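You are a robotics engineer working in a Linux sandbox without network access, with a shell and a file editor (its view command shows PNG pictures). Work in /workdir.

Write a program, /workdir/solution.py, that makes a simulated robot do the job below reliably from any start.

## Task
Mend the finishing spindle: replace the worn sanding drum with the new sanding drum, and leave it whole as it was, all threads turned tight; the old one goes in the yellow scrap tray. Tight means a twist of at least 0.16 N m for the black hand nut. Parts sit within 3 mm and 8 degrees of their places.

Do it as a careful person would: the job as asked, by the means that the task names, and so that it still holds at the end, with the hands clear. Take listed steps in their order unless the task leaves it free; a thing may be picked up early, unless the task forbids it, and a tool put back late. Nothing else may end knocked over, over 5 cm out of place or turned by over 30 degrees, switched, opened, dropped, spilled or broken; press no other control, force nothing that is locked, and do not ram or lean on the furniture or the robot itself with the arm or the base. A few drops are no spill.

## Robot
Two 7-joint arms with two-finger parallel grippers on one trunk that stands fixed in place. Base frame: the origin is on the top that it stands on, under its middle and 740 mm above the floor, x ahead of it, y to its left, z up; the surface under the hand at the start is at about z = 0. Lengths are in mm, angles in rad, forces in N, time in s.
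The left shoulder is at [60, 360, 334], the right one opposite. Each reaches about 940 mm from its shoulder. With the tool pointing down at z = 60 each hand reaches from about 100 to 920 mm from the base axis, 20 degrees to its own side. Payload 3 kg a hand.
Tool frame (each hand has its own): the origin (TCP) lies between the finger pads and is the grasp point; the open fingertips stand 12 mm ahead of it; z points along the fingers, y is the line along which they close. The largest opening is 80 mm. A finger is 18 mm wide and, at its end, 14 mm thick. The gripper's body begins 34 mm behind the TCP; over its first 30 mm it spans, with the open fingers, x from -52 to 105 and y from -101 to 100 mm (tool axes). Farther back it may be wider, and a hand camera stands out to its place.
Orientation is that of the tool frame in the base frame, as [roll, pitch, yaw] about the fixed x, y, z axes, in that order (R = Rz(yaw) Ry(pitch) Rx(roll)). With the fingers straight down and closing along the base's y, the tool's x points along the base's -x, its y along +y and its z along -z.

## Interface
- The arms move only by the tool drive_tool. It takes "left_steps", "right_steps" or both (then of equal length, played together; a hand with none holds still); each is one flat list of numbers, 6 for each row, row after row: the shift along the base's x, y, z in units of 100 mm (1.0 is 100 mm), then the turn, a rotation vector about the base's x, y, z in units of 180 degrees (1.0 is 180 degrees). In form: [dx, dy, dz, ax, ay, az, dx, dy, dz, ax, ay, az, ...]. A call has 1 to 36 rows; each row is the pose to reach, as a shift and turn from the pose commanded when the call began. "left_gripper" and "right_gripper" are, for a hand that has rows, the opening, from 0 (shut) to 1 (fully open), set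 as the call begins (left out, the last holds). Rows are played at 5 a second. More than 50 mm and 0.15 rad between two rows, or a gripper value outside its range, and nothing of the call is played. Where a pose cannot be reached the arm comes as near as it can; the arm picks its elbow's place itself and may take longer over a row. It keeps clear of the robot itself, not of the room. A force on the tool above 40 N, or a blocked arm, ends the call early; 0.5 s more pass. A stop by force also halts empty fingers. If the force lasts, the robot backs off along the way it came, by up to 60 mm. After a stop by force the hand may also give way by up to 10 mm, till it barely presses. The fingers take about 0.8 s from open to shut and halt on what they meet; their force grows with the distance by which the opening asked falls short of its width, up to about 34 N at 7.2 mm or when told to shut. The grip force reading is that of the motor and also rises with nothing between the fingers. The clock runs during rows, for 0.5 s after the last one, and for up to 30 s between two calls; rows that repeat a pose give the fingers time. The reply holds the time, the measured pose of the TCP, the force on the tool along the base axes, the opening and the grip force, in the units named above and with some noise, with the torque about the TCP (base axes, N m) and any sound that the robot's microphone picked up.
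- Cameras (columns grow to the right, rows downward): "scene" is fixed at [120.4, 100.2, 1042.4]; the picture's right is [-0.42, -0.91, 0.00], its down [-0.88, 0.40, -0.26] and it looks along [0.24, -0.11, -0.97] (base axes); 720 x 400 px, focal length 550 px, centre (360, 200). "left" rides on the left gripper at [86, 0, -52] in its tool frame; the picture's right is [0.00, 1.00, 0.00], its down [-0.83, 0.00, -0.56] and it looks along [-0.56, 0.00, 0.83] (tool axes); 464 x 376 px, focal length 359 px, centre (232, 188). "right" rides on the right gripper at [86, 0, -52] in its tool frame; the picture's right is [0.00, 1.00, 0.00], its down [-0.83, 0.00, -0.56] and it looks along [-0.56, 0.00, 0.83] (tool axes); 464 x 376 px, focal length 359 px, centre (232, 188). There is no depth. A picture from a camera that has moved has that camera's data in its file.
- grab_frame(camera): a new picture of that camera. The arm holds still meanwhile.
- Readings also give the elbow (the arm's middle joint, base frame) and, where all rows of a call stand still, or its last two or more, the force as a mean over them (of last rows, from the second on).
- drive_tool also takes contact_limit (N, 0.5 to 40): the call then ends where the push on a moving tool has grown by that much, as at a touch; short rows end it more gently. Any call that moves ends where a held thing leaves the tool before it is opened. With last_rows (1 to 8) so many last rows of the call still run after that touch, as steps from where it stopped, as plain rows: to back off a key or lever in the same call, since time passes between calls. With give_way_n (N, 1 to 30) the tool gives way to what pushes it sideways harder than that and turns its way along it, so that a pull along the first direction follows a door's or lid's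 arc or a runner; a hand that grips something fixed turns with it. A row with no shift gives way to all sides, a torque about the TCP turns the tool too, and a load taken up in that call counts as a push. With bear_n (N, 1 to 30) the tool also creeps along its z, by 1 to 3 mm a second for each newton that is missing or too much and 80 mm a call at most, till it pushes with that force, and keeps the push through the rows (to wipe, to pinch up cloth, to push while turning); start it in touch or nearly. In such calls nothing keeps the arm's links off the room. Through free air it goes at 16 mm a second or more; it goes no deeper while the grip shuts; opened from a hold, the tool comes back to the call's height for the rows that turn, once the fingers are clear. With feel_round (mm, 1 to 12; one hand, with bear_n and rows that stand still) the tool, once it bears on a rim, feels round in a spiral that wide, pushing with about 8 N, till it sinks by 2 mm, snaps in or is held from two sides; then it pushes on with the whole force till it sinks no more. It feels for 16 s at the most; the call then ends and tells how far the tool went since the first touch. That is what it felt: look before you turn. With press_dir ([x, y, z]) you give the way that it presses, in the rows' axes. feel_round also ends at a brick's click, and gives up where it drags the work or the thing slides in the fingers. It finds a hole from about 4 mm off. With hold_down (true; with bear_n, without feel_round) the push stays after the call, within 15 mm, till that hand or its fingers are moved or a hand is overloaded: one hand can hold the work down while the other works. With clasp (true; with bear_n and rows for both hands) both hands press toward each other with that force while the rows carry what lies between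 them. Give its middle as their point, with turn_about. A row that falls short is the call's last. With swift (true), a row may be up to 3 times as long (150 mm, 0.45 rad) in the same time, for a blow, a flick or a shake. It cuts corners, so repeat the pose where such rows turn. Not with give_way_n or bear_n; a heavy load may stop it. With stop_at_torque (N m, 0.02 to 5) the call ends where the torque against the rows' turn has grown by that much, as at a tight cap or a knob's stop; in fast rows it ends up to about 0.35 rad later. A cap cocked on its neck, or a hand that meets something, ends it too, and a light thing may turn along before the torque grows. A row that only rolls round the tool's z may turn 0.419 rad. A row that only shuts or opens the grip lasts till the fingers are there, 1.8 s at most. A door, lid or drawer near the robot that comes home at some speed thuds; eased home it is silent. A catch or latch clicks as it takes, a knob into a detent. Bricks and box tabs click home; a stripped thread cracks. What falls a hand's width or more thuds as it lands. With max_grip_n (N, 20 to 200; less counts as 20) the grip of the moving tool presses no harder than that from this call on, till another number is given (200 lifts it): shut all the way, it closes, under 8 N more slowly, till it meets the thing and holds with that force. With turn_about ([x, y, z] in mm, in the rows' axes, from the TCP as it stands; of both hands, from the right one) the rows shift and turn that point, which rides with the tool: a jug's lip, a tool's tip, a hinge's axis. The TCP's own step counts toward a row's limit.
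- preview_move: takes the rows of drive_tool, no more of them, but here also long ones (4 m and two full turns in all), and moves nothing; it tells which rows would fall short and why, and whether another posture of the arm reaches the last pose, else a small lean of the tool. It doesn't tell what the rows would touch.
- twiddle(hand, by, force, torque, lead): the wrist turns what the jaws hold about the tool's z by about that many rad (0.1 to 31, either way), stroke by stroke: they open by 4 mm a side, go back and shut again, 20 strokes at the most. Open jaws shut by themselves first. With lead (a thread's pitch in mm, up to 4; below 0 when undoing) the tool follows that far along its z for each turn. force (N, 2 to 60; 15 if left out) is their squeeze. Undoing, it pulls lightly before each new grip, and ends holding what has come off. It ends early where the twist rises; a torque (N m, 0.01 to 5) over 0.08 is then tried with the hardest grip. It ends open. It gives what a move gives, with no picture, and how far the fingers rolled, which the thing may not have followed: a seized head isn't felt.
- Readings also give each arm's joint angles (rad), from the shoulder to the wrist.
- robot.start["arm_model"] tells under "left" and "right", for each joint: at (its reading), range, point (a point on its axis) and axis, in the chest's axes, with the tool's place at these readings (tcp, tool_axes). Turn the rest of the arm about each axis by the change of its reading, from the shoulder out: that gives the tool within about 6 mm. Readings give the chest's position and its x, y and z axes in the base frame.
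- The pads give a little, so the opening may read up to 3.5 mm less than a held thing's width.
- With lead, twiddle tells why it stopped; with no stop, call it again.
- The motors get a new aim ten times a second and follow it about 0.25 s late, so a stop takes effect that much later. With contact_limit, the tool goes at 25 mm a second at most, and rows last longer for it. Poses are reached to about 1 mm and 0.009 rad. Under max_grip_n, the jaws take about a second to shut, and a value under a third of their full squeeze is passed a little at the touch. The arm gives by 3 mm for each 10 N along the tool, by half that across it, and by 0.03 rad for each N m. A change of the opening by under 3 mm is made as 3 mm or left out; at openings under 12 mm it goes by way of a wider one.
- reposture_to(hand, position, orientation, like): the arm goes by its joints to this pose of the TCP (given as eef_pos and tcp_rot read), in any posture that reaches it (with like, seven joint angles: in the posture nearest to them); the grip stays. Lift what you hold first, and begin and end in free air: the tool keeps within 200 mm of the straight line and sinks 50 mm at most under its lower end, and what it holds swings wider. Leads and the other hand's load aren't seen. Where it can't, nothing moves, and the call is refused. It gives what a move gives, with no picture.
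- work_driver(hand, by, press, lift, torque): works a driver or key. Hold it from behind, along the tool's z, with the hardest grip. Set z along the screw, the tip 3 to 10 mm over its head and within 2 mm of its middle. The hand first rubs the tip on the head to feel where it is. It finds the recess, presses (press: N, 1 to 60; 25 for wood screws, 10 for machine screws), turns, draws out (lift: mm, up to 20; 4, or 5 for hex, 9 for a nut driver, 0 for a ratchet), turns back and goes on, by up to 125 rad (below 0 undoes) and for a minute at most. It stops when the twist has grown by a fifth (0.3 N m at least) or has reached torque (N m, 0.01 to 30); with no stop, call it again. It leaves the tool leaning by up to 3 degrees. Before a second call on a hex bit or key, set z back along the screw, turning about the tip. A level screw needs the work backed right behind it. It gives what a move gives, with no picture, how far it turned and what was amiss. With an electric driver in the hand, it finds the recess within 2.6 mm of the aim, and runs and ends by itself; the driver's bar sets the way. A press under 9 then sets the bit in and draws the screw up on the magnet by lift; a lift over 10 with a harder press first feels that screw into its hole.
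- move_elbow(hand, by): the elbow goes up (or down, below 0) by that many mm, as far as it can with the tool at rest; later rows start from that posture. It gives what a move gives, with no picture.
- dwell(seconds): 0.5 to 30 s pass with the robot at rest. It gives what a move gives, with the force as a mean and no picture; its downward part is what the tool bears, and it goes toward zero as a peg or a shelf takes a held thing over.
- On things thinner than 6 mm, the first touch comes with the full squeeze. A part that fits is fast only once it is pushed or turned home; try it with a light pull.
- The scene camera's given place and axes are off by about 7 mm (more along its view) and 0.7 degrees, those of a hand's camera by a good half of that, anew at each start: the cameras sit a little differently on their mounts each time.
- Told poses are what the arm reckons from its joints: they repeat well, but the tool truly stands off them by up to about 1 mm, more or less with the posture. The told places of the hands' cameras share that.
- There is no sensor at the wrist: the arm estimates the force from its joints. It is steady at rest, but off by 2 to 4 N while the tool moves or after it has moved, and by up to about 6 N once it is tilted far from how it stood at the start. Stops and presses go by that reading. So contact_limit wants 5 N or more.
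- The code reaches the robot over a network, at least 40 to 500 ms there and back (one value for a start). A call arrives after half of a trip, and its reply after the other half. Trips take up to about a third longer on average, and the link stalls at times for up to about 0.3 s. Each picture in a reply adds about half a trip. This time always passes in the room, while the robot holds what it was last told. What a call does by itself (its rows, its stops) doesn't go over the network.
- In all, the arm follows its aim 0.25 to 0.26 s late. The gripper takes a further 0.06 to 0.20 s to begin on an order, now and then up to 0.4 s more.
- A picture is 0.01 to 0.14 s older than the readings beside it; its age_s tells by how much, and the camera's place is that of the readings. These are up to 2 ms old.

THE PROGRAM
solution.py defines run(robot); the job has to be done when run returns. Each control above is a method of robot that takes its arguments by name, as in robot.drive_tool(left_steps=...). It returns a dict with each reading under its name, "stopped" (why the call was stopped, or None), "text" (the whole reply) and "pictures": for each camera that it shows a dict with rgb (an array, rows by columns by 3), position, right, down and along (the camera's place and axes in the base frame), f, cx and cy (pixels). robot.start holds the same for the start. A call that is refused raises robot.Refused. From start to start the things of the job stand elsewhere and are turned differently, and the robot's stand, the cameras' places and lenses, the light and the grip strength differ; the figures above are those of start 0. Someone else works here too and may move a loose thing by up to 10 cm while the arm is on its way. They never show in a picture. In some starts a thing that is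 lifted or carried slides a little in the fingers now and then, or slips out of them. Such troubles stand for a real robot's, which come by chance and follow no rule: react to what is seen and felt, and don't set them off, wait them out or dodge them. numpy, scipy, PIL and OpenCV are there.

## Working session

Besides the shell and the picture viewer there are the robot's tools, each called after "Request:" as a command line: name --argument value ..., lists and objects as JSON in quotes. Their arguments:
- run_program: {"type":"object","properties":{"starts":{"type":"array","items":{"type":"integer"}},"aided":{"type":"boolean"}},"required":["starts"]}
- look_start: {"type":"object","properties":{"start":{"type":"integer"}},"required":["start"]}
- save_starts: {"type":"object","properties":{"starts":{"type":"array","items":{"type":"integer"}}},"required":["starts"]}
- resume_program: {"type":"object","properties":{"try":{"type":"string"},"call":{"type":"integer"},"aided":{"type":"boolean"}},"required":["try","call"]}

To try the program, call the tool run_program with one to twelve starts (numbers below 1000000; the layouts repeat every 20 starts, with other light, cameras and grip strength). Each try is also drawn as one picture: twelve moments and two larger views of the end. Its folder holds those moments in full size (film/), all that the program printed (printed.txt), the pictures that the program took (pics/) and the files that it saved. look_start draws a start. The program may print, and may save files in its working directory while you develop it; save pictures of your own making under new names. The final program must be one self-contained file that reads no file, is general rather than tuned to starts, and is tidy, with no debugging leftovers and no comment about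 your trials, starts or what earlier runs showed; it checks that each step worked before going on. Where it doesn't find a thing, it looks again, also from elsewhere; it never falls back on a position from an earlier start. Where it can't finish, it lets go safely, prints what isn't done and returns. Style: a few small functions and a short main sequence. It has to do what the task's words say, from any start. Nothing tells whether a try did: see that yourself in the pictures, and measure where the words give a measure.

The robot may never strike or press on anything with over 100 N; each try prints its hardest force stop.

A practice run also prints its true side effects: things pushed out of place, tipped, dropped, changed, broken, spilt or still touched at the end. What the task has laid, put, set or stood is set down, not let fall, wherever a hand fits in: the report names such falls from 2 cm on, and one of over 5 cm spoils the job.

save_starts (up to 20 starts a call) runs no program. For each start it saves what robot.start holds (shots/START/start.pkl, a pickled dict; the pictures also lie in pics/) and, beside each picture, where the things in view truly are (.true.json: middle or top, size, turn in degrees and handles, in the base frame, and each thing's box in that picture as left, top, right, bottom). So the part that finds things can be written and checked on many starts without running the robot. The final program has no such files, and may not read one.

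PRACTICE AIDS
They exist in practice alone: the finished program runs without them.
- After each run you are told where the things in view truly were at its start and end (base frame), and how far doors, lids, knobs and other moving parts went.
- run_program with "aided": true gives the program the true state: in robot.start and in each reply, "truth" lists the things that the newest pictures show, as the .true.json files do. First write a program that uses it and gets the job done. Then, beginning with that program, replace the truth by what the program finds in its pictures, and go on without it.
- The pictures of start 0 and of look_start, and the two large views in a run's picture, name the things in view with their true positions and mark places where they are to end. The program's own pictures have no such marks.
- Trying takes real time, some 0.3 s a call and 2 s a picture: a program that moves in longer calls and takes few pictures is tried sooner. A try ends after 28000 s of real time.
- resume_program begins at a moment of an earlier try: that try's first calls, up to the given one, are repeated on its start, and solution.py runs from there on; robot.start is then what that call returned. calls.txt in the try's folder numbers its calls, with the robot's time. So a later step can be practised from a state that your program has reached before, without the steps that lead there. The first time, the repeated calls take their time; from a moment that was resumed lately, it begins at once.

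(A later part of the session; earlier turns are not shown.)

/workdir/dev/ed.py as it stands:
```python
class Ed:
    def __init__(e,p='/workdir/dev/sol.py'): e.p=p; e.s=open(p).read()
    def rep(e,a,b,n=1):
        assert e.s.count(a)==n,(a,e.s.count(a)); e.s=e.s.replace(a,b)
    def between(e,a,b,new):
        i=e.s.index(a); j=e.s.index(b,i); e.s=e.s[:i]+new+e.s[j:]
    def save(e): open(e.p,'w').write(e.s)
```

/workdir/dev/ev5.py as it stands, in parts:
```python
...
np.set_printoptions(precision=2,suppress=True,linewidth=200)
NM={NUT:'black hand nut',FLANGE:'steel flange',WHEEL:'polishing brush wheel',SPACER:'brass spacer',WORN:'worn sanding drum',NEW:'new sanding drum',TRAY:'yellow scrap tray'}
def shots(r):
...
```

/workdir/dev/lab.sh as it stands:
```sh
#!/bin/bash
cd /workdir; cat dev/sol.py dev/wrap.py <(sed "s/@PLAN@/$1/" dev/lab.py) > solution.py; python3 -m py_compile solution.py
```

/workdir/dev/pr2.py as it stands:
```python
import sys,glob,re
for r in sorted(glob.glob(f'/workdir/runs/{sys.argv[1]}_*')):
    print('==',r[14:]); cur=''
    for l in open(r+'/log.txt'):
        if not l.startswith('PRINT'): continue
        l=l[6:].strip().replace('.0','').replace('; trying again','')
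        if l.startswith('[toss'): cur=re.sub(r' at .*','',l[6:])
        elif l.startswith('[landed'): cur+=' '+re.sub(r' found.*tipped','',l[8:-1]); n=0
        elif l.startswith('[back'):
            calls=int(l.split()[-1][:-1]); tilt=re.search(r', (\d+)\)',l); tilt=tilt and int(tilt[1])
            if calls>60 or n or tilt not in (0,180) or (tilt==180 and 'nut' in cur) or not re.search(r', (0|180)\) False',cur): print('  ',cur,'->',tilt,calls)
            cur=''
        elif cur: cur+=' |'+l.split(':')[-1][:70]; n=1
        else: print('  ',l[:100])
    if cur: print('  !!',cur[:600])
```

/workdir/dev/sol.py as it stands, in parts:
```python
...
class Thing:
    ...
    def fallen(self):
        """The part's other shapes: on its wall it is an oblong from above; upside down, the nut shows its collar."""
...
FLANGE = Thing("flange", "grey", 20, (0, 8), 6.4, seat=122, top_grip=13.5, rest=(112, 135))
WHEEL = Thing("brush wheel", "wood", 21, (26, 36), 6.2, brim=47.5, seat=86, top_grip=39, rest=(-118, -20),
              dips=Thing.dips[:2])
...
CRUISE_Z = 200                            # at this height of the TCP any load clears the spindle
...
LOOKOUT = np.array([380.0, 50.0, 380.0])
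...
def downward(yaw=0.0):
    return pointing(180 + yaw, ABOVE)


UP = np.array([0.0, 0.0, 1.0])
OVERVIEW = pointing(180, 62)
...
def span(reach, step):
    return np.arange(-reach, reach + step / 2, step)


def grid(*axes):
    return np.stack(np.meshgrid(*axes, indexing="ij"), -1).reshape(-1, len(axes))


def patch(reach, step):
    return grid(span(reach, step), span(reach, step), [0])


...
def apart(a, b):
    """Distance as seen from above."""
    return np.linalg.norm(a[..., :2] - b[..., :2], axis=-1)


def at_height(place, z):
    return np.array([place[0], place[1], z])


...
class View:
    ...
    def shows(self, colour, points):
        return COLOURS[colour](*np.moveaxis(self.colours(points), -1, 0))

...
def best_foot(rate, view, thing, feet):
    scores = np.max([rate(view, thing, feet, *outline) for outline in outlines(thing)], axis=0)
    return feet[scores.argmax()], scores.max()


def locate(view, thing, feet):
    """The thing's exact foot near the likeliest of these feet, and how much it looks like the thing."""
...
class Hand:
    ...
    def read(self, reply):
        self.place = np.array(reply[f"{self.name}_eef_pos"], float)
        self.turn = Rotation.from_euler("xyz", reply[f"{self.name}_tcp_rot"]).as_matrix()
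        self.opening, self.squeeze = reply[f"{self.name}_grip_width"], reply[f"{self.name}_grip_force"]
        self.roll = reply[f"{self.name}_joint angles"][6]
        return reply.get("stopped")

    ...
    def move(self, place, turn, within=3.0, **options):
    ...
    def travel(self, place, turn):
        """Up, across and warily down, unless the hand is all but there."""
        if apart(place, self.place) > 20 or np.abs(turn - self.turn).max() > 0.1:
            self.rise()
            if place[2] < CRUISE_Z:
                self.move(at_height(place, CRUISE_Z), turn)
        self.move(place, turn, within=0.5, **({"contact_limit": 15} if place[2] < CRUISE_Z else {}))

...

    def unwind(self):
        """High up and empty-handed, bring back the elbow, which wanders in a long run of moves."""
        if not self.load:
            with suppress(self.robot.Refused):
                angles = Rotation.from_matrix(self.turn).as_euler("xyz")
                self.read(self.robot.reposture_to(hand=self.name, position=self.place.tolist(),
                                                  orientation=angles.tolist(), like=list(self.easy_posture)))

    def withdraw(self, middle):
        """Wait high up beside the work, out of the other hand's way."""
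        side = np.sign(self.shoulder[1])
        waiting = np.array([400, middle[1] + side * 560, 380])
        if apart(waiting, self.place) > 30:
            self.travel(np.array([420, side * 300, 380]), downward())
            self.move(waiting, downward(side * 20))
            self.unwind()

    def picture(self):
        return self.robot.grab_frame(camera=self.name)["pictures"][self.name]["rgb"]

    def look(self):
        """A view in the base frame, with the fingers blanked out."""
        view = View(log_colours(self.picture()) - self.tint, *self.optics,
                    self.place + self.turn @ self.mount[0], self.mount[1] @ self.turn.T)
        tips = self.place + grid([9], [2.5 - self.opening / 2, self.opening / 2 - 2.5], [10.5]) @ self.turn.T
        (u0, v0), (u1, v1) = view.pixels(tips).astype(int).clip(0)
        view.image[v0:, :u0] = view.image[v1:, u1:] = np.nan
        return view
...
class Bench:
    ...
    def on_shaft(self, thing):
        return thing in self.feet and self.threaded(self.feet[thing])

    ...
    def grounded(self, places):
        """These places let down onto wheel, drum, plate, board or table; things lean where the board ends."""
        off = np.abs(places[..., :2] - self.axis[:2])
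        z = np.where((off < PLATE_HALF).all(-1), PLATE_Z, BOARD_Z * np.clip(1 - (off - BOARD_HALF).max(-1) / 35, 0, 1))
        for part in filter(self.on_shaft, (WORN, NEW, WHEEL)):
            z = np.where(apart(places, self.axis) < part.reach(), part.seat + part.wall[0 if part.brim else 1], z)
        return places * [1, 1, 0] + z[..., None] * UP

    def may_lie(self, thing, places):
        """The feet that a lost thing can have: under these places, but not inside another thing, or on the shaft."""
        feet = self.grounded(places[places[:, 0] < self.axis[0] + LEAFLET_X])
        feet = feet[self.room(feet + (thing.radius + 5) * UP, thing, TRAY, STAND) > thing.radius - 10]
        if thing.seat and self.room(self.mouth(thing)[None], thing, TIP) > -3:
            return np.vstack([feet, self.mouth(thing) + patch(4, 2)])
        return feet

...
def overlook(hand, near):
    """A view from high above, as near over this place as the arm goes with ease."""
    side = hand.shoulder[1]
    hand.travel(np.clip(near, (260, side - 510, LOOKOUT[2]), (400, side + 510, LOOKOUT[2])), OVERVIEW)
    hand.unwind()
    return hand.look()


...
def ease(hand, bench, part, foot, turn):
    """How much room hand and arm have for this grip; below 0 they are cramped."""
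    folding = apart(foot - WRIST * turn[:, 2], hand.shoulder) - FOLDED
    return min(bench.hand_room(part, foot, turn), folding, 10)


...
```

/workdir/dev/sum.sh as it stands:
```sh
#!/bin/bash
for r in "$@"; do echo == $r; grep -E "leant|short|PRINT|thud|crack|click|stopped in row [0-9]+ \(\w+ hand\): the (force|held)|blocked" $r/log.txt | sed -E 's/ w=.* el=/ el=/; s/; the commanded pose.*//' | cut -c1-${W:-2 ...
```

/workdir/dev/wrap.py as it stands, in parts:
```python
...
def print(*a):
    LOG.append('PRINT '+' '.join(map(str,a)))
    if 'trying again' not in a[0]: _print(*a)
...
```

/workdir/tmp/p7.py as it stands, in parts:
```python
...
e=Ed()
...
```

```bash
cd /workdir && python3 dev/pr2.py 056 | cut -c1-260; echo; grep -v "REV" runs/056_start472/log.txt | tail -32 | sed -E 's/ w=.* q=/ q=/' | cut -c1-250; echo;  grep -v "REV" runs/056_start477/log.txt | tail -22 | sed -E 's/ w=.* q=/ q=/' | cut -c1-330
```

```text
== 056_start460
   real hand nut ([388, 95, 121], 3) False -> 0 30
   real hand nut ([404, 149, 26], 40) False -> 40 27
   real flange ([421, 144, 24], 26) False -> 0 31
   real brush wheel ([292, 95, 38], 25) False -> 0 29
   real brush wheel ([293, 68, 38], 26) False -> 0 29
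   real worn drum ([385, 119, 42], 4) False -> 0 34
   real worn drum ([392, 149, 42], 3) False -> 0 51
   real new drum ([389, 147, 38], 22) False -> 0 35
   new drum: it slipped out of the fingers
   hand nut: it did not draw tight on its seat
   hand nut: the fingers missed it
   hand nut: it was not where it had been
   hand nut: it slipped out of the fingers
   The new drum is fitted, the nut is tight and the worn drum is in the scrap tray.
== 056_start464
   real brush wheel ([187, 53, 36], 22) False -> 1 28
   real brush wheel ([174, 74, 31], 1) False -> 0 29
   real spacer ([301, 78, 31], 180) False | it slipped out of the fingers -> 180 92
   real worn drum ([304, 147, 36], 163) False | it slipped out of the fingers -> 180 64
   real new drum ([289, 105, 41], 33) False -> 0 61
   real new drum ([286, 163, 40], 90) True -> 180 42
   The new drum is fitted, the nut is tight and the worn drum is in the scrap tray.
== 056_start468
   real hand nut ([475, 280, 22], 180) True -> 0 188
  !! real flange |[FAILED the flange is nowhere to be seen ([330, 220, 42], 90)] | flange to the rest, brush wheel to the rest, spacer to the rest, worn
== 056_start472
   real hand nut ([301, 106, 22], 180) True | the fingers missed it -> 0 249
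   real hand nut ([294, 149, 22], 180) True -> 0 192
   real brush wheel ([117, 110, 26], 155) False -> 180 48
   Stopped: the right hand met something. Not done: spacer to the rest, worn drum to the tray, new drum
== 056_start475
   real hand nut ([351, 252, 30], 90) True -> 0 66
   real brush wheel ([246, 148, 40], 27) False -> 1 28
   real worn drum ([338, 244, 39], 155) False -> 180 59
   The new drum is fitted, the nut is tight and the worn drum is in the scrap tray.
== 056_start477
   real hand nut ([400, 33, 22], 180) True -> 0 105
   real hand nut ([338, -5, 121], 3) False -> 0 55
   real brush wheel ([232, 50, 30], 1) False -> 0 30
   real spacer ([472, 8, 16], 91) True -> 0 103
   real worn drum ([283, 55, 36], 164) False -> 180 37
   real worn drum ([343, 66, 39], 154) False -> 180 70
   real worn drum ([336, 6, 44], 172) False -> 180 35
   Stopped: the left hand cannot reach [ 260. -150.  380.]. Not done: new drum to the spindle, spacer t

PRINT [landed ([156.0, 79.0, 30.0], 180) found [157.  79.  12.] tipped False]
711 t=1423.3 right drive p=[156.2, 79.5, 199.9] q=[ 0.2 -0.2  1.1  2.5  0.3  0.7  1.2] el=[  22 -292  651]  
712 t=1425.3 right drive p=[260.6, 80.0, 379.9] q=[ 0.2 -0.1  0.7  2.   0.5  1.5  0.8] el=[  78 -299  654]  
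713 t=1426.2 right drive p=[259.4, 79.5, 380.0] q=[ 0.2 -0.1  0.7  2.   0.5  1.5  0.8] el=[  77 -299  655]  
714 t=1427.2 right repos p=[259.5, 79.5, 380.0] q=[ 0.1 -0.1  0.8  2.   0.5  1.5  0.8] el=[  74 -297  654]  
716 t=1429.4 right drive p=[156.4, 79.2, 199.6] q=[ 0.1 -0.2  1.2  2.5  0.3  0.7  1.1] el=[   5 -289  648]  
717 t=1433.8 right drive p=[156.3, 79.2, 109.8] q=[-0.7 -0.3  2.1  2.5  0.6  0.5  0.9] el=[  -4 -216  620] lim 
718 t=1434.8 right drive p=[156.4, 79.9, 108.4] q=[-0.7 -0.3  2.1  2.5  0.6  0.5  0.9] el=[  -5 -214  619] lim 
  SEE #104 near brush wheel like 1.00 at [156.3  78.7  12. ] err [ 0.3 -0.3] true ([156.0, 79.0, 30.0], 180)
720 t=1435.9 right drive p=[156.3, 79.1, 109.6] q=[-0.7 -0.3  2.1  2.5  0.6  0.5  0.9] el=[  -6 -216  620] lim 
721 t=1436.9 right drive p=[157.0, 78.2, 108.4] q=[-0.7 -0.3  2.1  2.5  0.6  0.5  0.9] el=[  -3 -216  620] lim 
722 t=1440.0 right drive p=[156.1, 78.5, 51.5] q=[-0.9 -0.5  2.4  2.5  0.9  0.4  0.7] el=[ -22 -168  585] lim 
723 t=1441.0 right drive p=[156.1, 78.4, 50.4] q=[-0.9 -0.5  2.4  2.5  0.9  0.4  0.7] el=[ -23 -167  584] lim 
724 t=1442.5 right drive p=[155.7, 79.2, 50.4] q=[-0.9 -0.5  2.4  2.5  0.9  0.4  0.7] el=[ -23 -167  584]  
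725 t=1445.9 right drive p=[156.2, 78.5, 200.3] q=[ 0.1 -0.2  1.3  2.5  0.4  0.7  1.1] el=[  -2 -288  646]  
726 t=1451.1 right drive p=[152.7, 80.0, 91.1] q=[-0.8 -0.4  2.2  2.5  0.7  0.5  0.9] el=[ -11 -201  610] lim 
727 t=1453.7 right drive p=[152.3, 80.1, 58.7] q=[-0.9 -0.5  2.4  2.5  0.8  0.4  0.8] el=[ -16 -174  592] lim 
728 t=1456.0 right drive p=[152.1, 80.2, 50.5] q=[-0.9 -0.5  2.4  2.5  0.8  0.4  0.8] el=[ -18 -168  586] lim 
729 t=1457.0 right drive p=[152.2, 80.2, 50.4] q=[-0.9 -0.5  2.4  2.5  0.8  0.4  0.8] el=[ -18 -167  586]  
730 t=1460.1 right drive p=[152.8, 80.2, 109.0] q=[-0.7 -0.3  2.1  2.5  0.6  0.5  0.9] el=[  -3 -216  620] lim 
  SEE #105 near brush wheel like 0.98 at [151.5  80.6  12. ] err [-0.5 -0.4] true ([152.0, 81.0, 30.0], 180)
PRINT [back ([152.0, 81.0, 30.0], 180) calls 24]
732 t=1461.8 right drive p=[152.8, 80.0, 200.3] q=[-0.6  0.2  1.9  2.5 -0.3  0.7  1.6] el=[ 141 -319  648]  
733 t=1465.6 right drive p=[419.1, -300.0, 380.0] q=[-1.7  1.2  2.2  2.4 -0.8  1.7  0.9] el=[  98 -641  496]  
734 t=1466.6 right drive p=[420.2, -299.6, 379.8] q=[-1.7  1.2  2.2  2.4 -0.8  1.7  0.9] el=[  98 -641  496]  
735 t=1470.6 right drive p=[419.6, -372.0, 382.1] q=[-1.8  1.3  2.2  2.4 -0.9  1.7  0.9] el=[  51 -655  474]  ['the right forearm leant on something, up to 110 N', 'hardest press of base, trunk or arm so far: 110 N', 'stops so far: 1', 'stopped in ro
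PRINT Stopped: the right hand met something. Not done: spacer to the rest, worn drum to the tray, new drum to the spindle, spacer to the spindle, brush wheel to the spindle, flange to the spindle, hand nut to the spindle
736 t=1471.8 left drive p=[399.9, 570.3, 379.8] q=[-0.2 -0.5 -0.3  2.4 -0.2  1.2 -0.1] el=[-31 368 648]  ['hardest press of base, trunk or arm so far: 110 N', 'stops so far: 1']
737 t=1472.9 right drive p=[419.6, -372.0, 382.0] q=[-1.8  1.3  2.2  2.4 -0.9  1.7  0.9] el=[  51 -655  474]  ['hardest press of base, trunk or arm so far: 110 N', 'stops so far: 1']
738 t=1474.3 right drive p=[420.1, -300.0, 379.5] q=[-1.7  1.2  2.2  2.4 -0.8  1.7  0.9] el=[  96 -640  499]  ['hardest press of base, trunk or arm so far: 110 N', 'stops so far: 1']
739 t=1475.3 right drive p=[419.9, -299.8, 380.8] q=[-1.7  1.2  2.2  2.4 -0.8  1.7  0.9] el=[  96 -640  499]  ['hardest press of base, trunk or arm so far: 110 N', 'stops so far: 1']
740 t=1477.8 right drive p=[417.7, -372.9, 381.6] q=[-1.8  1.3  2.2  2.5 -0.9  1.7  0.9] el=[  50 -654  475]  ['the right forearm leant on something, up to 204 N', 'hardest press of base, trunk or arm so far: 204 N', 'stops so far: 2', 'stopped in ro

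896 t=1734.0 left drive p=[354.5, -215.3, 199.4] q=[ 1.1  0.4 -0.1  1.8  0.   0.9  1.1] el=[149 172 586]  
897 t=1735.0 left drive p=[354.5, -215.8, 191.8] q=[ 1.2  0.5 -0.1  1.8  0.   0.9  1.1] el=[151 168 582] lim 
  SEE #122 near scrap tray like 1.00 at [ 374.5 -216.    12. ] err [-0.5 -1. ] true ([375.0, -215.0, 25.0], 0)
899 t=1736.4 left drive p=[354.5, -215.8, 191.8] q=[ 1.2  0.5 -0.1  1.8  0.   0.9  1.1] el=[151 168 582]  
900 t=1737.4 left drive p=[354.1, -215.6, 200.1] q=[ 1.1  0.4 -0.1  1.8  0.   0.9  1.1] el=[150 171 585]  
901 t=1740.5 left drive p=[366.2, 137.4, 380.7] q=[ 0.8 -0.3 -0.3  2.2  0.2  1.6  0.5] el=[ 68 389 659]  
902 t=1741.5 left drive p=[366.1, 138.5, 379.7] q=[ 0.8 -0.3 -0.3  2.2  0.2  1.6  0.5] el=[ 67 390 659]  
903 t=1742.3 left repos p=[366.1, 138.5, 379.8] q=[ 0.8 -0.3 -0.3  2.2  0.2  1.6  0.5] el=[ 67 390 659]  
905 t=1746.1 left drive p=[183.8, -215.8, 199.5] q=[ 1.3  0.3  0.1  2.1 -0.   0.8  1.6] el=[102 198 614]  
906 t=1750.8 left drive p=[183.9, -215.6, 100.5] q=[ 1.3  0.5  0.1  2.1 -0.1  0.6  1.6] el=[116 151 578] lim 
907 t=1751.8 left drive p=[183.8, -215.7, 99.4] q=[ 1.3  0.5  0.1  2.1 -0.1  0.6  1.6] el=[116 150 577] lim 
  SEE #124 near new drum like 0.00 at [ 166.9 -235.1   12. ] err [-99.1  -3.1] true ([266.0, -232.0, 29.0], 0)
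  SEE #124 near new drum LYING like 0.22 at [ 203.3 -230.9   12. ] err [-62.7   1.1] true ([266.0, -232.0, 29.0], 0)
909 t=1753.6 left drive p=[183.5, -215.5, 200.5] q=[ 1.3  0.3  0.1  2.1 -0.   0.8  1.6] el=[103 198 614]  
910 t=1754.3 left drive p=[189.0, -211.5, 212.6] q=[1.2 0.3 0.1 2.1 0.  0.8 1.5] el=[104 205 618]  ['left hand out of reach, approached as far as the arm can: row 1 (row 1: the arm would meet the other arm; short by 20.0 mm and 0.052 rad)']
911 t=1755.1 left drive p=[189.0, -211.5, 212.4] q=[1.2 0.3 0.1 2.1 0.  0.8 1.5] el=[104 205 618]  ['left hand out of reach, approached as far as the arm can: row 1 (row 1: the arm would meet the other arm; short by 32.0 mm and 0.087 rad)']
PRINT Stopped: the left hand cannot reach [ 260. -150.  380.]. Not done: new drum to the spindle, spacer to the spindle, brush wheel to the spindle, flange to the spindle, hand nut to the spindle
912 t=1756.1 left drive p=[189.1, -210.5, 212.8] q=[1.2 0.3 0.1 2.1 0.  0.8 1.5] el=[104 206 618]  
913 t=1760.2 left drive p=[420.0, 300.4, 380.1] q=[ 0.7 -0.7 -0.5  2.5 -0.3  1.3  0.5] el=[-21 486 624]  
914 t=1762.4 left drive p=[400.1, 517.5, 380.2] q=[ 0.5 -0.8 -0.7  2.5 -0.5  1.4  0.4] el=[-79 487 601]  
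915 t=1764.2 left repos p=[400.2, 517.9, 380.4] q=[-0.2 -0.6 -0.2  2.5 -0.1  1.2  0. ] el=[-50 359 642]  
916 t=1765.2 right drive p=[400.4, -599.2, 379.7] q=[-0.4 -0.4 -0.2  2.4 -0.1  1.2 -0.2] el=[  -4 -350  654]  
```

```bash
cd /workdir && cat > dev/elb.py <<'EOF'
import sys,glob,re
for r in sorted(sum((glob.glob('/workdir/runs/'+a) for a in sys.argv[1:]),[])):
    try: L=open(r+'/log.txt').read().split('\n')
    except: continue
    E={'left':[], 'right':[]}
    for l in L:
        m=re.match(r'(\d+) t=\S+ (\w+) .* el=\[([^]]*)\]',l)
        if m: E[m[2]].append((*map(int,m[3].split()),int(m[1])))
    if not E['right'] or not E['left']: continue
    a=max(E['left'],key=lambda e:e[1]); b=min(E['right'],key=lambda e:e[1]); z=min(E['left']+E['right'],key=lambda e:e[2])
    n=sum('short by' in l for l in L); k=sum('leant' in l for l in L)
    if a[1]>600 or b[1]<-500 or n or k: print(r[14:],a,b,z,'short',n,'leant',k)
EOF
python3 dev/elb.py '04[4-9]*' '05*'; grep -h "short by" runs/04[4-9]*/log.txt runs/05*/log.txt | sed -E 's/ w=.* el=/ el=/' | cut -c1-260 | head -20
```

```text
044_start214 (5, 470, 637, 364) (-38, -439, 636, 116) (202, 143, 532, 242) short 2 leant 0
044_start217 (43, 486, 635, 289) (-38, -439, 635, 151) (147, 96, 506, 298) short 2 leant 0
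051_start400 (14, 683, 337, 765) (-52, -371, 641, 107) (14, 683, 337, 765) short 0 leant 0
051_start415 (213, 414, 617, 162) (-43, -421, 638, 111) (-117, 96, 409, 174) short 13 leant 0
052_start417 (128, 675, 278, 334) (-10, -365, 653, 26) (135, 666, 249, 340) short 12 leant 0
055_start452 (-15, 656, 450, 960) (-52, -367, 641, 565) (194, 636, 445, 966) short 0 leant 0
056_start464 (-17, 658, 444, 696) (-52, -365, 641, 1) (-17, 658, 444, 696) short 0 leant 0
056_start472 (39, 447, 648, 389) (51, -655, 474, 735) (51, -655, 474, 735) short 0 leant 2
056_start477 (-79, 487, 601, 914) (-15, -369, 652, 26) (183, 115, 512, 890) short 2 leant 0
464 t=1013.0 right drive p=[151.2, 153.3, 200.5] el=[ 145 -256  632]  ['right hand out of reach, approached as far as the arm can: row 3 (row 3: the arm would meet the other arm; short by 7.0 mm and 0.157 rad)']
465 t=1013.8 right drive p=[151.2, 153.2, 200.5] el=[ 145 -257  632]  ['right hand out of reach, approached as far as the arm can: row 1 (row 1: the arm would meet the other arm; short by 6.0 mm and 0.14 rad)']
458 t=1017.7 right drive p=[200.7, 191.6, 263.4] el=[ 111 -237  632]  ['right hand out of reach, approached as far as the arm can: row 9 (row 9: the arm would meet the other arm; short by 9.0 mm and 0.07 rad)']
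459 t=1018.5 right drive p=[200.7, 191.6, 263.1] el=[ 111 -237  632]  ['right hand out of reach, approached as far as the arm can: row 1 (row 1: the arm would meet the other arm; short by 15.0 mm and 0.122 rad)']
174 t=520.5 left drive p=[291.6, 343.1, 244.7] el=[-117   96  409]  ["left hand out of reach, approached as far as the arm can: row 4 (row 4: the arm would meet the robot's body; short by 29.0 mm and 0.0 rad)"]
175 t=521.5 left drive p=[291.6, 343.3, 244.6] el=[-117   96  409]  ["left hand out of reach, approached as far as the arm can: row 1 (row 1: the arm would meet the robot's body; short by 30.0 mm and 0.0 rad)"]
176 t=522.5 left drive p=[291.6, 343.3, 244.6] el=[-117   96  409] lim ["left hand out of reach, approached as far as the arm can: row 1 (row 1: the arm would meet the robot's body; short by 6.0 mm and 0.0 rad)"]
177 t=523.6 left drive p=[291.6, 343.3, 244.7] el=[-117   96  409] lim ["left hand out of reach, approached as far as the arm can: row 1 (row 1: the arm would meet the robot's body; short by 6.0 mm and 0.0 rad)"]
178 t=524.6 left drive p=[291.6, 343.3, 244.7] el=[-117   96  409] lim ["left hand out of reach, approached as far as the arm can: row 1 (row 1: the arm would meet the robot's body; short by 6.0 mm and 0.0 rad)"]
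179 t=525.6 left drive p=[291.6, 343.3, 244.7] el=[-117   96  409] lim ["left hand out of reach, approached as far as the arm can: row 1 (row 1: the arm would meet the robot's body; short by 6.0 mm and 0.0 rad)"]
180 t=526.6 left drive p=[291.6, 343.3, 244.7] el=[-117   96  409] lim ["left hand out of reach, approached as far as the arm can: row 1 (row 1: the arm would meet the robot's body; short by 6.0 mm and 0.0 rad)"]
181 t=527.7 left drive p=[291.6, 343.3, 244.7] el=[-117   96  409] lim ["left hand out of reach, approached as far as the arm can: row 1 (row 1: the arm would meet the robot's body; short by 6.0 mm and 0.0 rad)"]
182 t=528.7 left drive p=[291.6, 343.3, 244.7] el=[-117   96  409] lim ["left hand out of reach, approached as far as the arm can: row 1 (row 1: the arm would meet the robot's body; short by 6.0 mm and 0.0 rad)"]
183 t=529.8 left drive p=[291.6, 343.3, 244.7] el=[-117   96  409] lim ["left hand out of reach, approached as far as the arm can: row 1 (row 1: the arm would meet the robot's body; short by 6.0 mm and 0.0 rad)"]
184 t=530.8 left drive p=[291.6, 343.3, 244.7] el=[-117   96  409] lim ["left hand out of reach, approached as far as the arm can: row 1 (row 1: the arm would meet the robot's body; short by 6.0 mm and 0.0 rad)"]
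186 t=533.0 left drive p=[291.6, 343.3, 244.6] el=[-117   96  409]  ["left hand out of reach, approached as far as the arm can: row 1 (row 1: the arm would meet the robot's body; short by 32.0 mm and 0.0 rad)"]
187 t=534.0 left drive p=[291.6, 343.3, 244.6] el=[-117   96  409]  ["left hand out of reach, approached as far as the arm can: row 1 (row 1: the arm would meet the robot's body; short by 32.0 mm and 0.0 rad)"]
330 t=854.8 left drive p=[362.4, 140.2, 199.5] el=[125 674 273]  ['left hand out of reach, approached as far as the arm can: row 21 (row 21: joint 2, 7 at its end (1 is at the shoulder); short by 2.0 mm and 0.07 rad)']
331 t=855.8 left drive p=[362.0, 139.6, 200.2] el=[125 674 273]  ['left hand out of reach, approached as far as the arm can: row 1 (row 1: joint 2, 7 at its end (1 is at the shoulder); short by 3.0 mm and 0.105 rad)']
332 t=856.8 left drive p=[362.4, 138.1, 197.0] el=[127 674 272] lim ['left hand out of reach, approached as far as the arm can: row 1 (row 1: joint 2, 7 at its end (1 is at the shoulder); short by 26.0 mm and 0.052 rad)']
```

View /workdir/runs/056_start472/film.png

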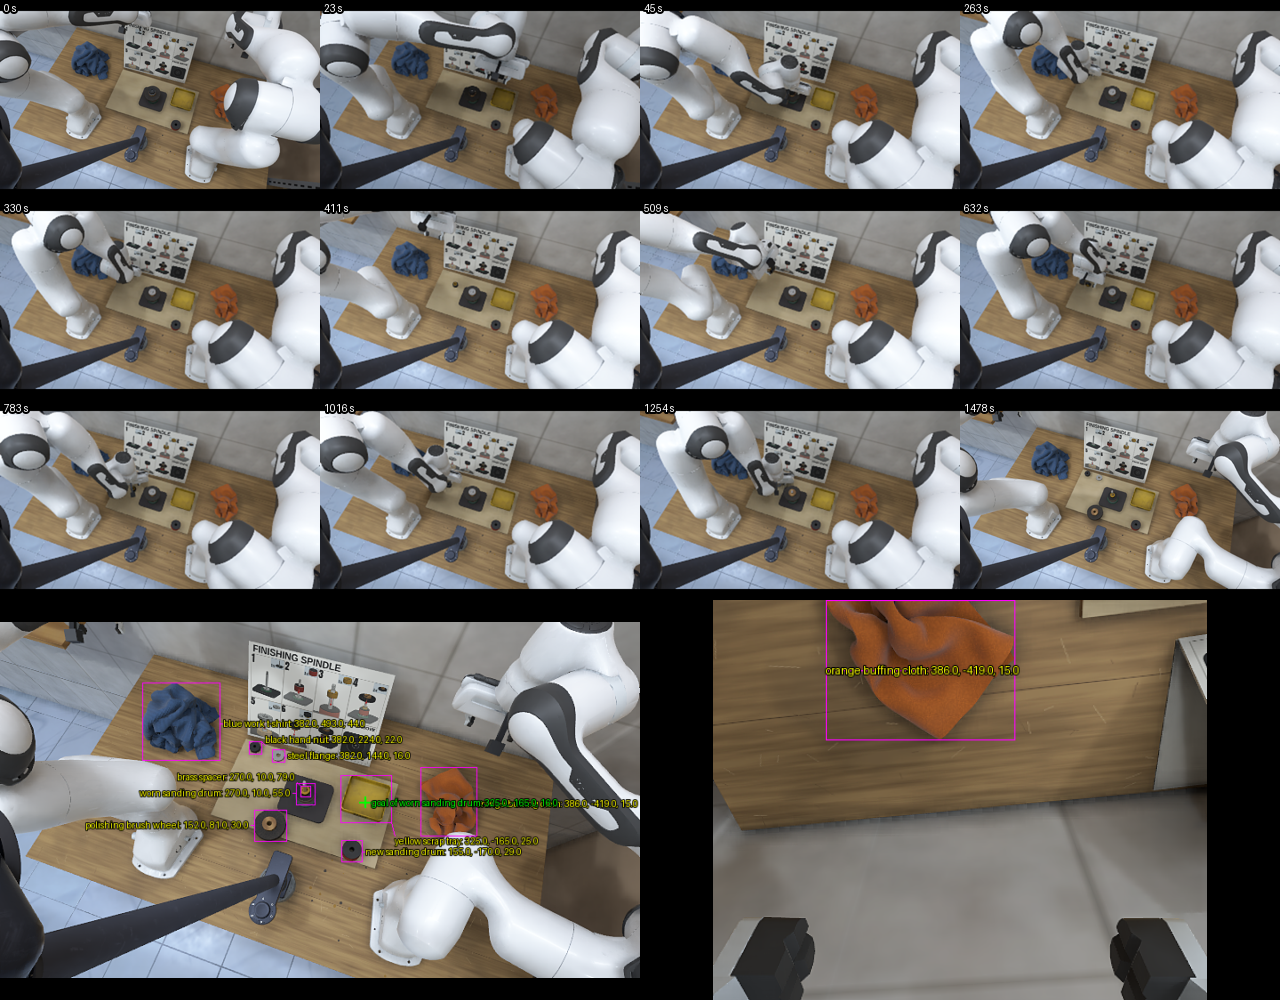

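```bash
cd /workdir && cat > /tmp/e.py <<'EOF'
import sys; sys.path.insert(0,'/workdir/dev')
from ed import Ed
e=Ed()
e.between('    def unwind(self):','    def picture(self):','''    def unwind(self):
        """High up and empty-handed, bring back the elbow, which wanders in a long run of moves."""
        if not self.load:
            with suppress(self.robot.Refused):
                angles = Rotation.from_matrix(self.turn).as_euler("xyz")
                self.read(self.robot.reposture_to(hand=self.name, position=self.place.tolist(),
                                                  orientation=angles.tolist(), like=list(self.easy_posture)))

    def soar(self, near):
        """Go out from between the shoulders, then high up, as near over this place as the arm goes with ease."""
        bounds = [(x, self.shoulder[1] + y, LOOKOUT[2]) for x, y in ((260, -510), (400, 510))]
        if self.place[0] < 240:
            self.travel(at_height(np.clip(self.place, *bounds), CRUISE_Z), self.turn)
        self.travel(np.clip(near, *bounds), OVERVIEW)
        self.unwind()

    def withdraw(self, middle):
        """Wait high up beside the work, out of the other hand's way."""
        side = np.sign(self.shoulder[1])
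        waiting = np.array([400, middle[1] + side * 560, LOOKOUT[2]])
        if apart(waiting, self.place) > 30:
            self.soar(self.place)
            for place in np.linspace(self.place, waiting, 4)[1:]:
                self.move(np.maximum(place, (400, place[1], 0)), downward(side * 20))
                self.unwind()

''')
e.rep('''    """A view from high above, as near over this place as the arm goes with ease."""
    side = hand.shoulder[1]
    hand.travel(np.clip(near, (260, side - 510, LOOKOUT[2]), (400, side + 510, LOOKOUT[2])), OVERVIEW)
    hand.unwind()
    return hand.look()
''','''    hand.soar(near)
    return hand.look()
''')
e.save()
EOF
python3 /tmp/e.py; grep -n "move_elbow" -r dev/*.py | head; sed -n 1,30p runs/056_start472/log.txt | sed -E 's/ w=.* q=/ q=/' | cut -c1-150; grep -E "^(68[5-9]|69[0-9]|70[0-3]) " runs/056_start464/log.txt | sed -E 's/ gf=.* q=/ q=/' | cut -c1-150
```

```text
1 t=1.8 right drive p=[419.3, -300.0, 379.8] q=[ 0.1 -0.6  0.1  2.5  0.1  1.2  0.1] el=[ -55 -358  640]  
2 t=2.8 right drive p=[420.8, -299.5, 380.6] q=[ 0.1 -0.6  0.1  2.5  0.1  1.2  0.1] el=[ -53 -358  640]  
3 t=4.9 right drive p=[399.8, -511.1, 379.7] q=[-0.2 -0.6 -0.2  2.5 -0.1  1.2  0. ] el=[ -49 -351  642]  
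4 t=6.1 right repos p=[399.8, -511.2, 379.5] q=[-0.4 -0.6  0.   2.5  0.   1.2 -0.1] el=[ -34 -316  644]  
5 t=7.4 left drive p=[486.4, 181.6, 347.2] q=[ 0.2 -0.3  0.2  2.3  0.1  1.1  0.4] el=[ 51 349 660]  
6 t=9.0 left drive p=[379.8, 100.5, 380.2] q=[ 0.3 -0.2  0.2  2.1  0.3  1.6  0.5] el=[ 72 337 660]  
7 t=10.0 left drive p=[380.1, 99.4, 380.0] q=[ 0.3 -0.2  0.2  2.1  0.3  1.6  0.5] el=[ 73 337 660]  
9 t=11.4 left drive p=[379.8, 49.5, 379.5] q=[ 0.4 -0.1  0.3  2.   0.3  1.6  0.6] el=[ 97 323 656]  
10 t=12.4 left drive p=[380.1, 50.5, 380.0] q=[ 0.4 -0.1  0.3  2.   0.3  1.6  0.6] el=[ 97 323 656]  
12 t=13.7 left drive p=[380.1, -0.4, 380.0] q=[ 0.4 -0.   0.3  1.9  0.3  1.6  0.7] el=[121 307 650]  
  CAL [-1.4  0.6  2.4]
14 t=15.2 left drive p=[379.9, 50.8, 380.1] q=[ 0.4 -0.1  0.3  2.   0.3  1.6  0.6] el=[ 94 324 657]  
15 t=16.2 left drive p=[380.3, 49.8, 380.2] q=[ 0.4 -0.1  0.3  2.   0.3  1.6  0.6] el=[ 97 323 656]  
16 t=17.6 left repos p=[380.4, 49.9, 380.7] q=[ 0.7 -0.1 -0.1  2.   0.3  1.6  0.6] el=[103 332 656]  
  SEE #3 search spindle stand like 1.00 at [270.9   8.3  12. ] err [ 0.9 -1.7] true ([270.0, 10.0, 77.0], 0)
18 t=20.7 left drive p=[260.3, -111.8, 379.4] q=[0.9 0.  0.1 1.9 0.4 1.5 0.9] el=[106 287 649]  
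19 t=21.7 left drive p=[260.1, -111.6, 380.1] q=[0.9 0.  0.1 1.9 0.4 1.5 0.9] el=[106 287 649]  
20 t=22.8 left repos p=[260.0, -111.6, 380.0] q=[0.9 0.  0.1 1.9 0.4 1.5 0.9] el=[106 287 649]  
  SEE #4 search scrap tray like 1.00 at [ 324.5 -166.4   12. ] err [-0.5 -1.4] true ([325.0, -165.0, 25.0], 0)
22 t=24.6 left drive p=[260.1, -111.6, 380.0] q=[0.9 0.  0.1 1.9 0.4 1.5 0.9] el=[106 287 649]  
23 t=25.7 left repos p=[260.1, -111.6, 380.0] q=[0.9 0.  0.1 1.9 0.4 1.5 0.9] el=[106 287 649]  
  SEE #5 search new drum like 1.00 at [ 155.7 -171.5   12. ] err [ 0.7 -1.5] true ([155.0, -170.0, 29.0], 0)
25 t=28.1 right drive p=[419.6, -299.3, 380.0] q=[-0.1 -0.6  0.3  2.5  0.2  1.2  0. ] el=[ -57 -322  637]  
26 t=29.1 right drive p=[419.8, -300.6, 380.0] q=[-0.1 -0.6  0.3  2.5  0.2  1.2  0. ] el=[ -59 -322  636]  
27 t=31.6 right drive p=[400.2, -552.1, 380.4] q=[-0.5 -0.5 -0.1  2.5 -0.   1.2 -0.1] el=[ -18 -327  650]  
28 t=32.6 right repos p=[400.4, -551.9, 380.1] q=[-0.3 -0.5 -0.2  2.5 -0.1  1.2 -0.1] el=[ -27 -345  648]  
29 t=33.6 left drive p=[260.1, -111.6, 380.0] q=[0.9 0.  0.1 1.9 0.4 1.5 0.9] el=[106 287 649]  
30 t=36.6 left drive p=[382.7, 223.4, 380.2] q=[ 0.6 -0.3 -0.3  2.3  0.1  1.7  0.4] el=[ 45 395 658]  
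31 t=37.4 left repos p=[382.7, 223.7, 380.2] q=[ 0.7 -0.4 -0.3  2.3  0.1  1.7  0.4] el=[ 47 402 658]  
33 t=40.2 left drive p=[270.0, 8.1, 207.6] q=[ 0.9 -0.2  0.2  2.7  0.1  0.7  1. ] el=[ 58 341 660]  
685 t=1323.4 left drive p=[306.5, 150.8, 199.6] w=52.5 q=[ 1.  -0.5 -0.4  2.9 -0.3  0.7  0.2] el=[ 41 445 649]  
686 t=1325.2 left drive p=[316.9, 188.6, 199.7] w=52.5 q=[ 0.8 -0.5 -0.3  3.  -0.2  0.7  0.7] el=[ 10 444 646]  
687 t=1330.7 left drive p=[317.3, 188.6, 82.4] w=52.5 q=[ 0.9 -0.  -0.3  3.  -0.1  0.2  0.6] el=[123 324 653] lim 
688 t=1331.7 left drive p=[316.8, 188.1, 82.2] w=52.5 q=[ 0.9 -0.  -0.3  3.  -0.   0.2  0.6] el=[122 324 653] lim 
689 t=1334.2 left drive p=[316.7, 187.8, 49.8] w=52.5 q=[ 0.9  0.1 -0.2  3.   0.4  0.1  0.3] el=[150 274 636] lim 
690 t=1336.2 left drive p=[316.5, 187.8, 41.9] w=52.5 q=[ 0.8  0.2 -0.1  2.9  0.5  0.   0.2] el=[160 267 631] lim 
691 t=1337.2 left drive p=[316.6, 187.8, 41.9] w=66.5 q=[ 0.8  0.2 -0.1  2.9  0.5  0.   0.2] el=[160 267 631]  
692 t=1340.2 left drive p=[316.6, 188.5, 100.1] w=66.5 q=[ 0.9 -0.1 -0.4  3.  -0.2  0.3  0.7] el=[107 352 657] lim 
694 t=1341.5 left drive p=[316.7, 188.4, 100.0] w=74.5 q=[ 0.9 -0.1 -0.4  3.  -0.2  0.3  0.7] el=[107 352 657]  
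695 t=1342.8 left drive p=[317.3, 188.9, 200.5] w=74.5 q=[ 0.9 -0.6 -0.4  3.  -0.3  0.7  0.8] el=[ 17 456 643]  
696 t=1346.0 left drive p=[323.0, 234.8, 199.4] w=74.5 q=[ 1.  -1.2 -1.6  3.  -0.6  0.8  1.8] el=[-17 658 444]  
697 t=1351.7 left drive p=[322.8, 234.9, 75.8] w=74.5 q=[ 1.5 -1.  -2.1  2.9 -0.6  0.4  1.4] el=[106 652 472] lim 
698 t=1352.6 left drive p=[324.0, 235.0, 75.7] w=74.5 q=[ 1.5 -1.  -2.1  2.9 -0.6  0.4  1.4] el=[105 654 469] lim 
700 t=1353.7 left drive p=[324.0, 234.0, 75.6] w=74.5 q=[ 1.5 -1.  -2.1  2.9 -0.6  0.4  1.4] el=[106 654 469] lim 
701 t=1356.7 left drive p=[315.7, 188.4, 40.2] w=74.5 q=[ 1.8 -1.  -2.3  2.9 -0.6  0.1  1.5] el=[197 633 449] lim 
702 t=1357.7 left drive p=[316.9, 188.7, 40.0] w=74.5 q=[ 1.8 -1.  -2.3  2.9 -0.6  0.1  1.5] el=[197 634 449] lim 
703 t=1359.3 left drive p=[316.8, 189.1, 40.0] w=51.4 q=[ 1.8 -1.  -2.3  2.9 -0.6  0.1  1.5] el=[196 634 449]  
```

```bash
cd /workdir && cat > /tmp/e.py <<'EOF'
import sys; sys.path.insert(0,'/workdir/dev')
from ed import Ed
e=Ed()
e.rep('''        if apart(waiting, self.place) > 30:
            self.soar(self.place)
            for place in np.linspace(self.place, waiting, 4)[1:]:
                self.move(np.maximum(place, (400, place[1], 0)), downward(side * 20))
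                self.unwind()
''','''        if side * (waiting - self.place)[1] > 30:
            self.soar(at_height((400, self.place[1]), 0))
            for place in np.linspace(self.place, waiting, 2 + int(apart(waiting, self.place) / 250))[1:]:
                self.move(place, downward(side * 20))
                self.unwind()
''')
e.rep('self.soar(at_height((400, self.place[1]), 0))','self.soar((400, self.place[1], 0))')
e.save()
EOF
python3 /tmp/e.py; cat > /tmp/t.py <<'EOF'
import sys; sys.path.insert(0,'/workdir/dev')
from ev5 import *
F2=replace(FLANGE,flank='grey'); L=next(F2.fallen()); print(L)
for i,s,v,now,known in shots('/workdir/runs/056_start468'):
    t=[t for t in s['truth'] or [] if t['name']=='steel flange']
    if s['p'][2]>350 and t and t[0]['tilt']==90:
        b=Bench(); b.axis=known['axis']; b.feet={k:f for k,f in known.items() if k!='axis' and k is not FLANGE}
        feet=b.may_lie(FLANGE,at_height(s['p'],12)+grid(span(240,4),span(280,4),[0]))
        print(i,locate(v,L,feet[feet[:,2]<=24]),locate(v,L,b.grounded(np.array(t[0]['centre']))+patch(8,2)),t[0]['centre'])
EOF
python3 /tmp/t.py; grep SEE runs/056_start468/log.txt | tail -6
```

```text
Thing(name='flange', colour='grey', radius=28.284271247461902, wall=(20.0, 20.0), bore=0, corners=4, oblong=0.2, brim=0, seat=122, top_grip=24.0, side_grip=25.0, rest=(45, 180), flank='grey', lying=True, dips=((58, 114), (90, 38), (38, 114)))
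47 (array([328.13, 225.36,  24.  ]), np.float64(0.9379929820890298)) (array([328.13, 225.36,  24.  ]), np.float64(0.9379929820890298)) [330.0, 220.0, 42.0]
48 (array([332.83, 224.02,  24.  ]), np.float64(0.8362162375555467)) (array([332.84, 224.02,  24.  ]), np.float64(0.8288998876584265)) [330.0, 220.0, 42.0]
49 (array([327.07, 225.94,  24.  ]), np.float64(0.7083291286536862)) (array([324.53, 226.4 ,  24.  ]), np.float64(0.730248792245955)) [330.0, 220.0, 42.0]
50 (array([328.5, 225. ,  24. ]), np.float64(0.8942811405834429)) (array([328.53, 225.03,  24.  ]), np.float64(0.9092164095205111)) [330.0, 220.0, 42.0]
51 (array([332.73, 224.52,  24.  ]), np.float64(0.8682701628529802)) (array([332.76, 224.43,  24.  ]), np.float64(0.8264246310293804)) [330.0, 220.0, 42.0]
52 (array([324.56, 226.5 ,  24.  ]), np.float64(0.8132842101375177)) (array([324.56, 226.5 ,  24.  ]), np.float64(0.8068313321801048)) [330.0, 220.0, 42.0]
  SEE #47 search flange like 0.27 at [360.3 148.9 112. ] err [ 30.3 -71.1] true ([330.0, 220.0, 42.0], 90)
  SEE #48 search flange like 0.37 at [345.2 218.9  24. ] err [15.2 -1.1] true ([330.0, 220.0, 42.0], 90)
  SEE #49 search flange like 0.35 at [324.7 224.8  24. ] err [-5.3  4.8] true ([330.0, 220.0, 42.0], 90)
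  SEE #50 search flange like 0.26 at [326.7 221.7  24. ] err [-3.3  1.7] true ([330.0, 220.0, 42.0], 90)
  SEE #51 search flange like 0.36 at [344.4 219.2  24. ] err [14.4 -0.8] true ([330.0, 220.0, 42.0], 90)
  SEE #52 search flange like 0.34 at [324.3 225.1  24. ] err [-5.7  5.1] true ([330.0, 220.0, 42.0], 90)
```

```bash
cd /workdir && cat > /tmp/t.py <<'EOF'
import sys; sys.path.insert(0,'/workdir/dev')
from ev5 import *
F2=replace(FLANGE,flank='grey'); L=next(F2.fallen())
def ev(r):
    out=[];n=0
    for i,s,v,now,known in shots(r):
        if s['p'][2]>350 and 'axis' in known and s['arm']=='left' and FLANGE in known:
            n+=1
            if n%9: continue
            b=Bench(); b.axis=known['axis']; b.feet={k:f for k,f in known.items() if k!='axis' and k is not FLANGE}
            if not b.on_shaft(WHEEL): continue
            feet=b.may_lie(FLANGE,at_height(s['p'],12)+grid(span(240,4),span(280,4),[0])); feet=feet[feet[:,2]<=24]
            feet=feet[v.shows('grey',(feet+40*UP)[:,None])[:,0]]
            if len(feet): f,sc=best_foot(likeness,v,L,feet); out.append((round(sc,2),r[-8:],i,(f-b.axis).round()))
    return out
from multiprocessing import Pool
R=sum(Pool(2).map(ev,sorted(glob.glob('/workdir/runs/05[2-6]*'))),[]); R.sort(key=lambda x:-x[0]); print(len(R)); print(*R[:8],sep='\n')
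EOF
python3 /tmp/t.py
```

```text
94
(np.float64(0.89), 'start412', 267, array([106., 368.,   0.]))
(np.float64(0.88), 'start412', 276, array([103., 365.,   0.]))
(np.float64(0.81), 'start475', 128, array([52., 64., 24.]))
(np.float64(0.74), 'start412', 239, array([-50., -50.,  24.]))
(np.float64(0.68), 'start448', 30, array([46., 67., 24.]))
(np.float64(0.67), 'start405', 169, array([74., 82., 12.]))
(np.float64(0.64), 'start472', 79, array([45., 60., 24.]))
(np.float64(0.63), 'start428', 31, array([50., 69., 24.]))
```

```bash
cd /workdir && cat > /tmp/e.py <<'EOF'
import sys; sys.path.insert(0,'/workdir/dev')
from ed import Ed
e=Ed()
e.rep('top_grip=13.5, rest=(112, 135))','top_grip=13.5, rest=(112, 135), flank="grey")')
e.save()
EOF
python3 /tmp/e.py; dev/lab.sh "{'flange':'lay real real','brush wheel':'real real real','spacer':'real real','worn drum':'real real','new drum':'real real'}"
```

```text
(no output)
```

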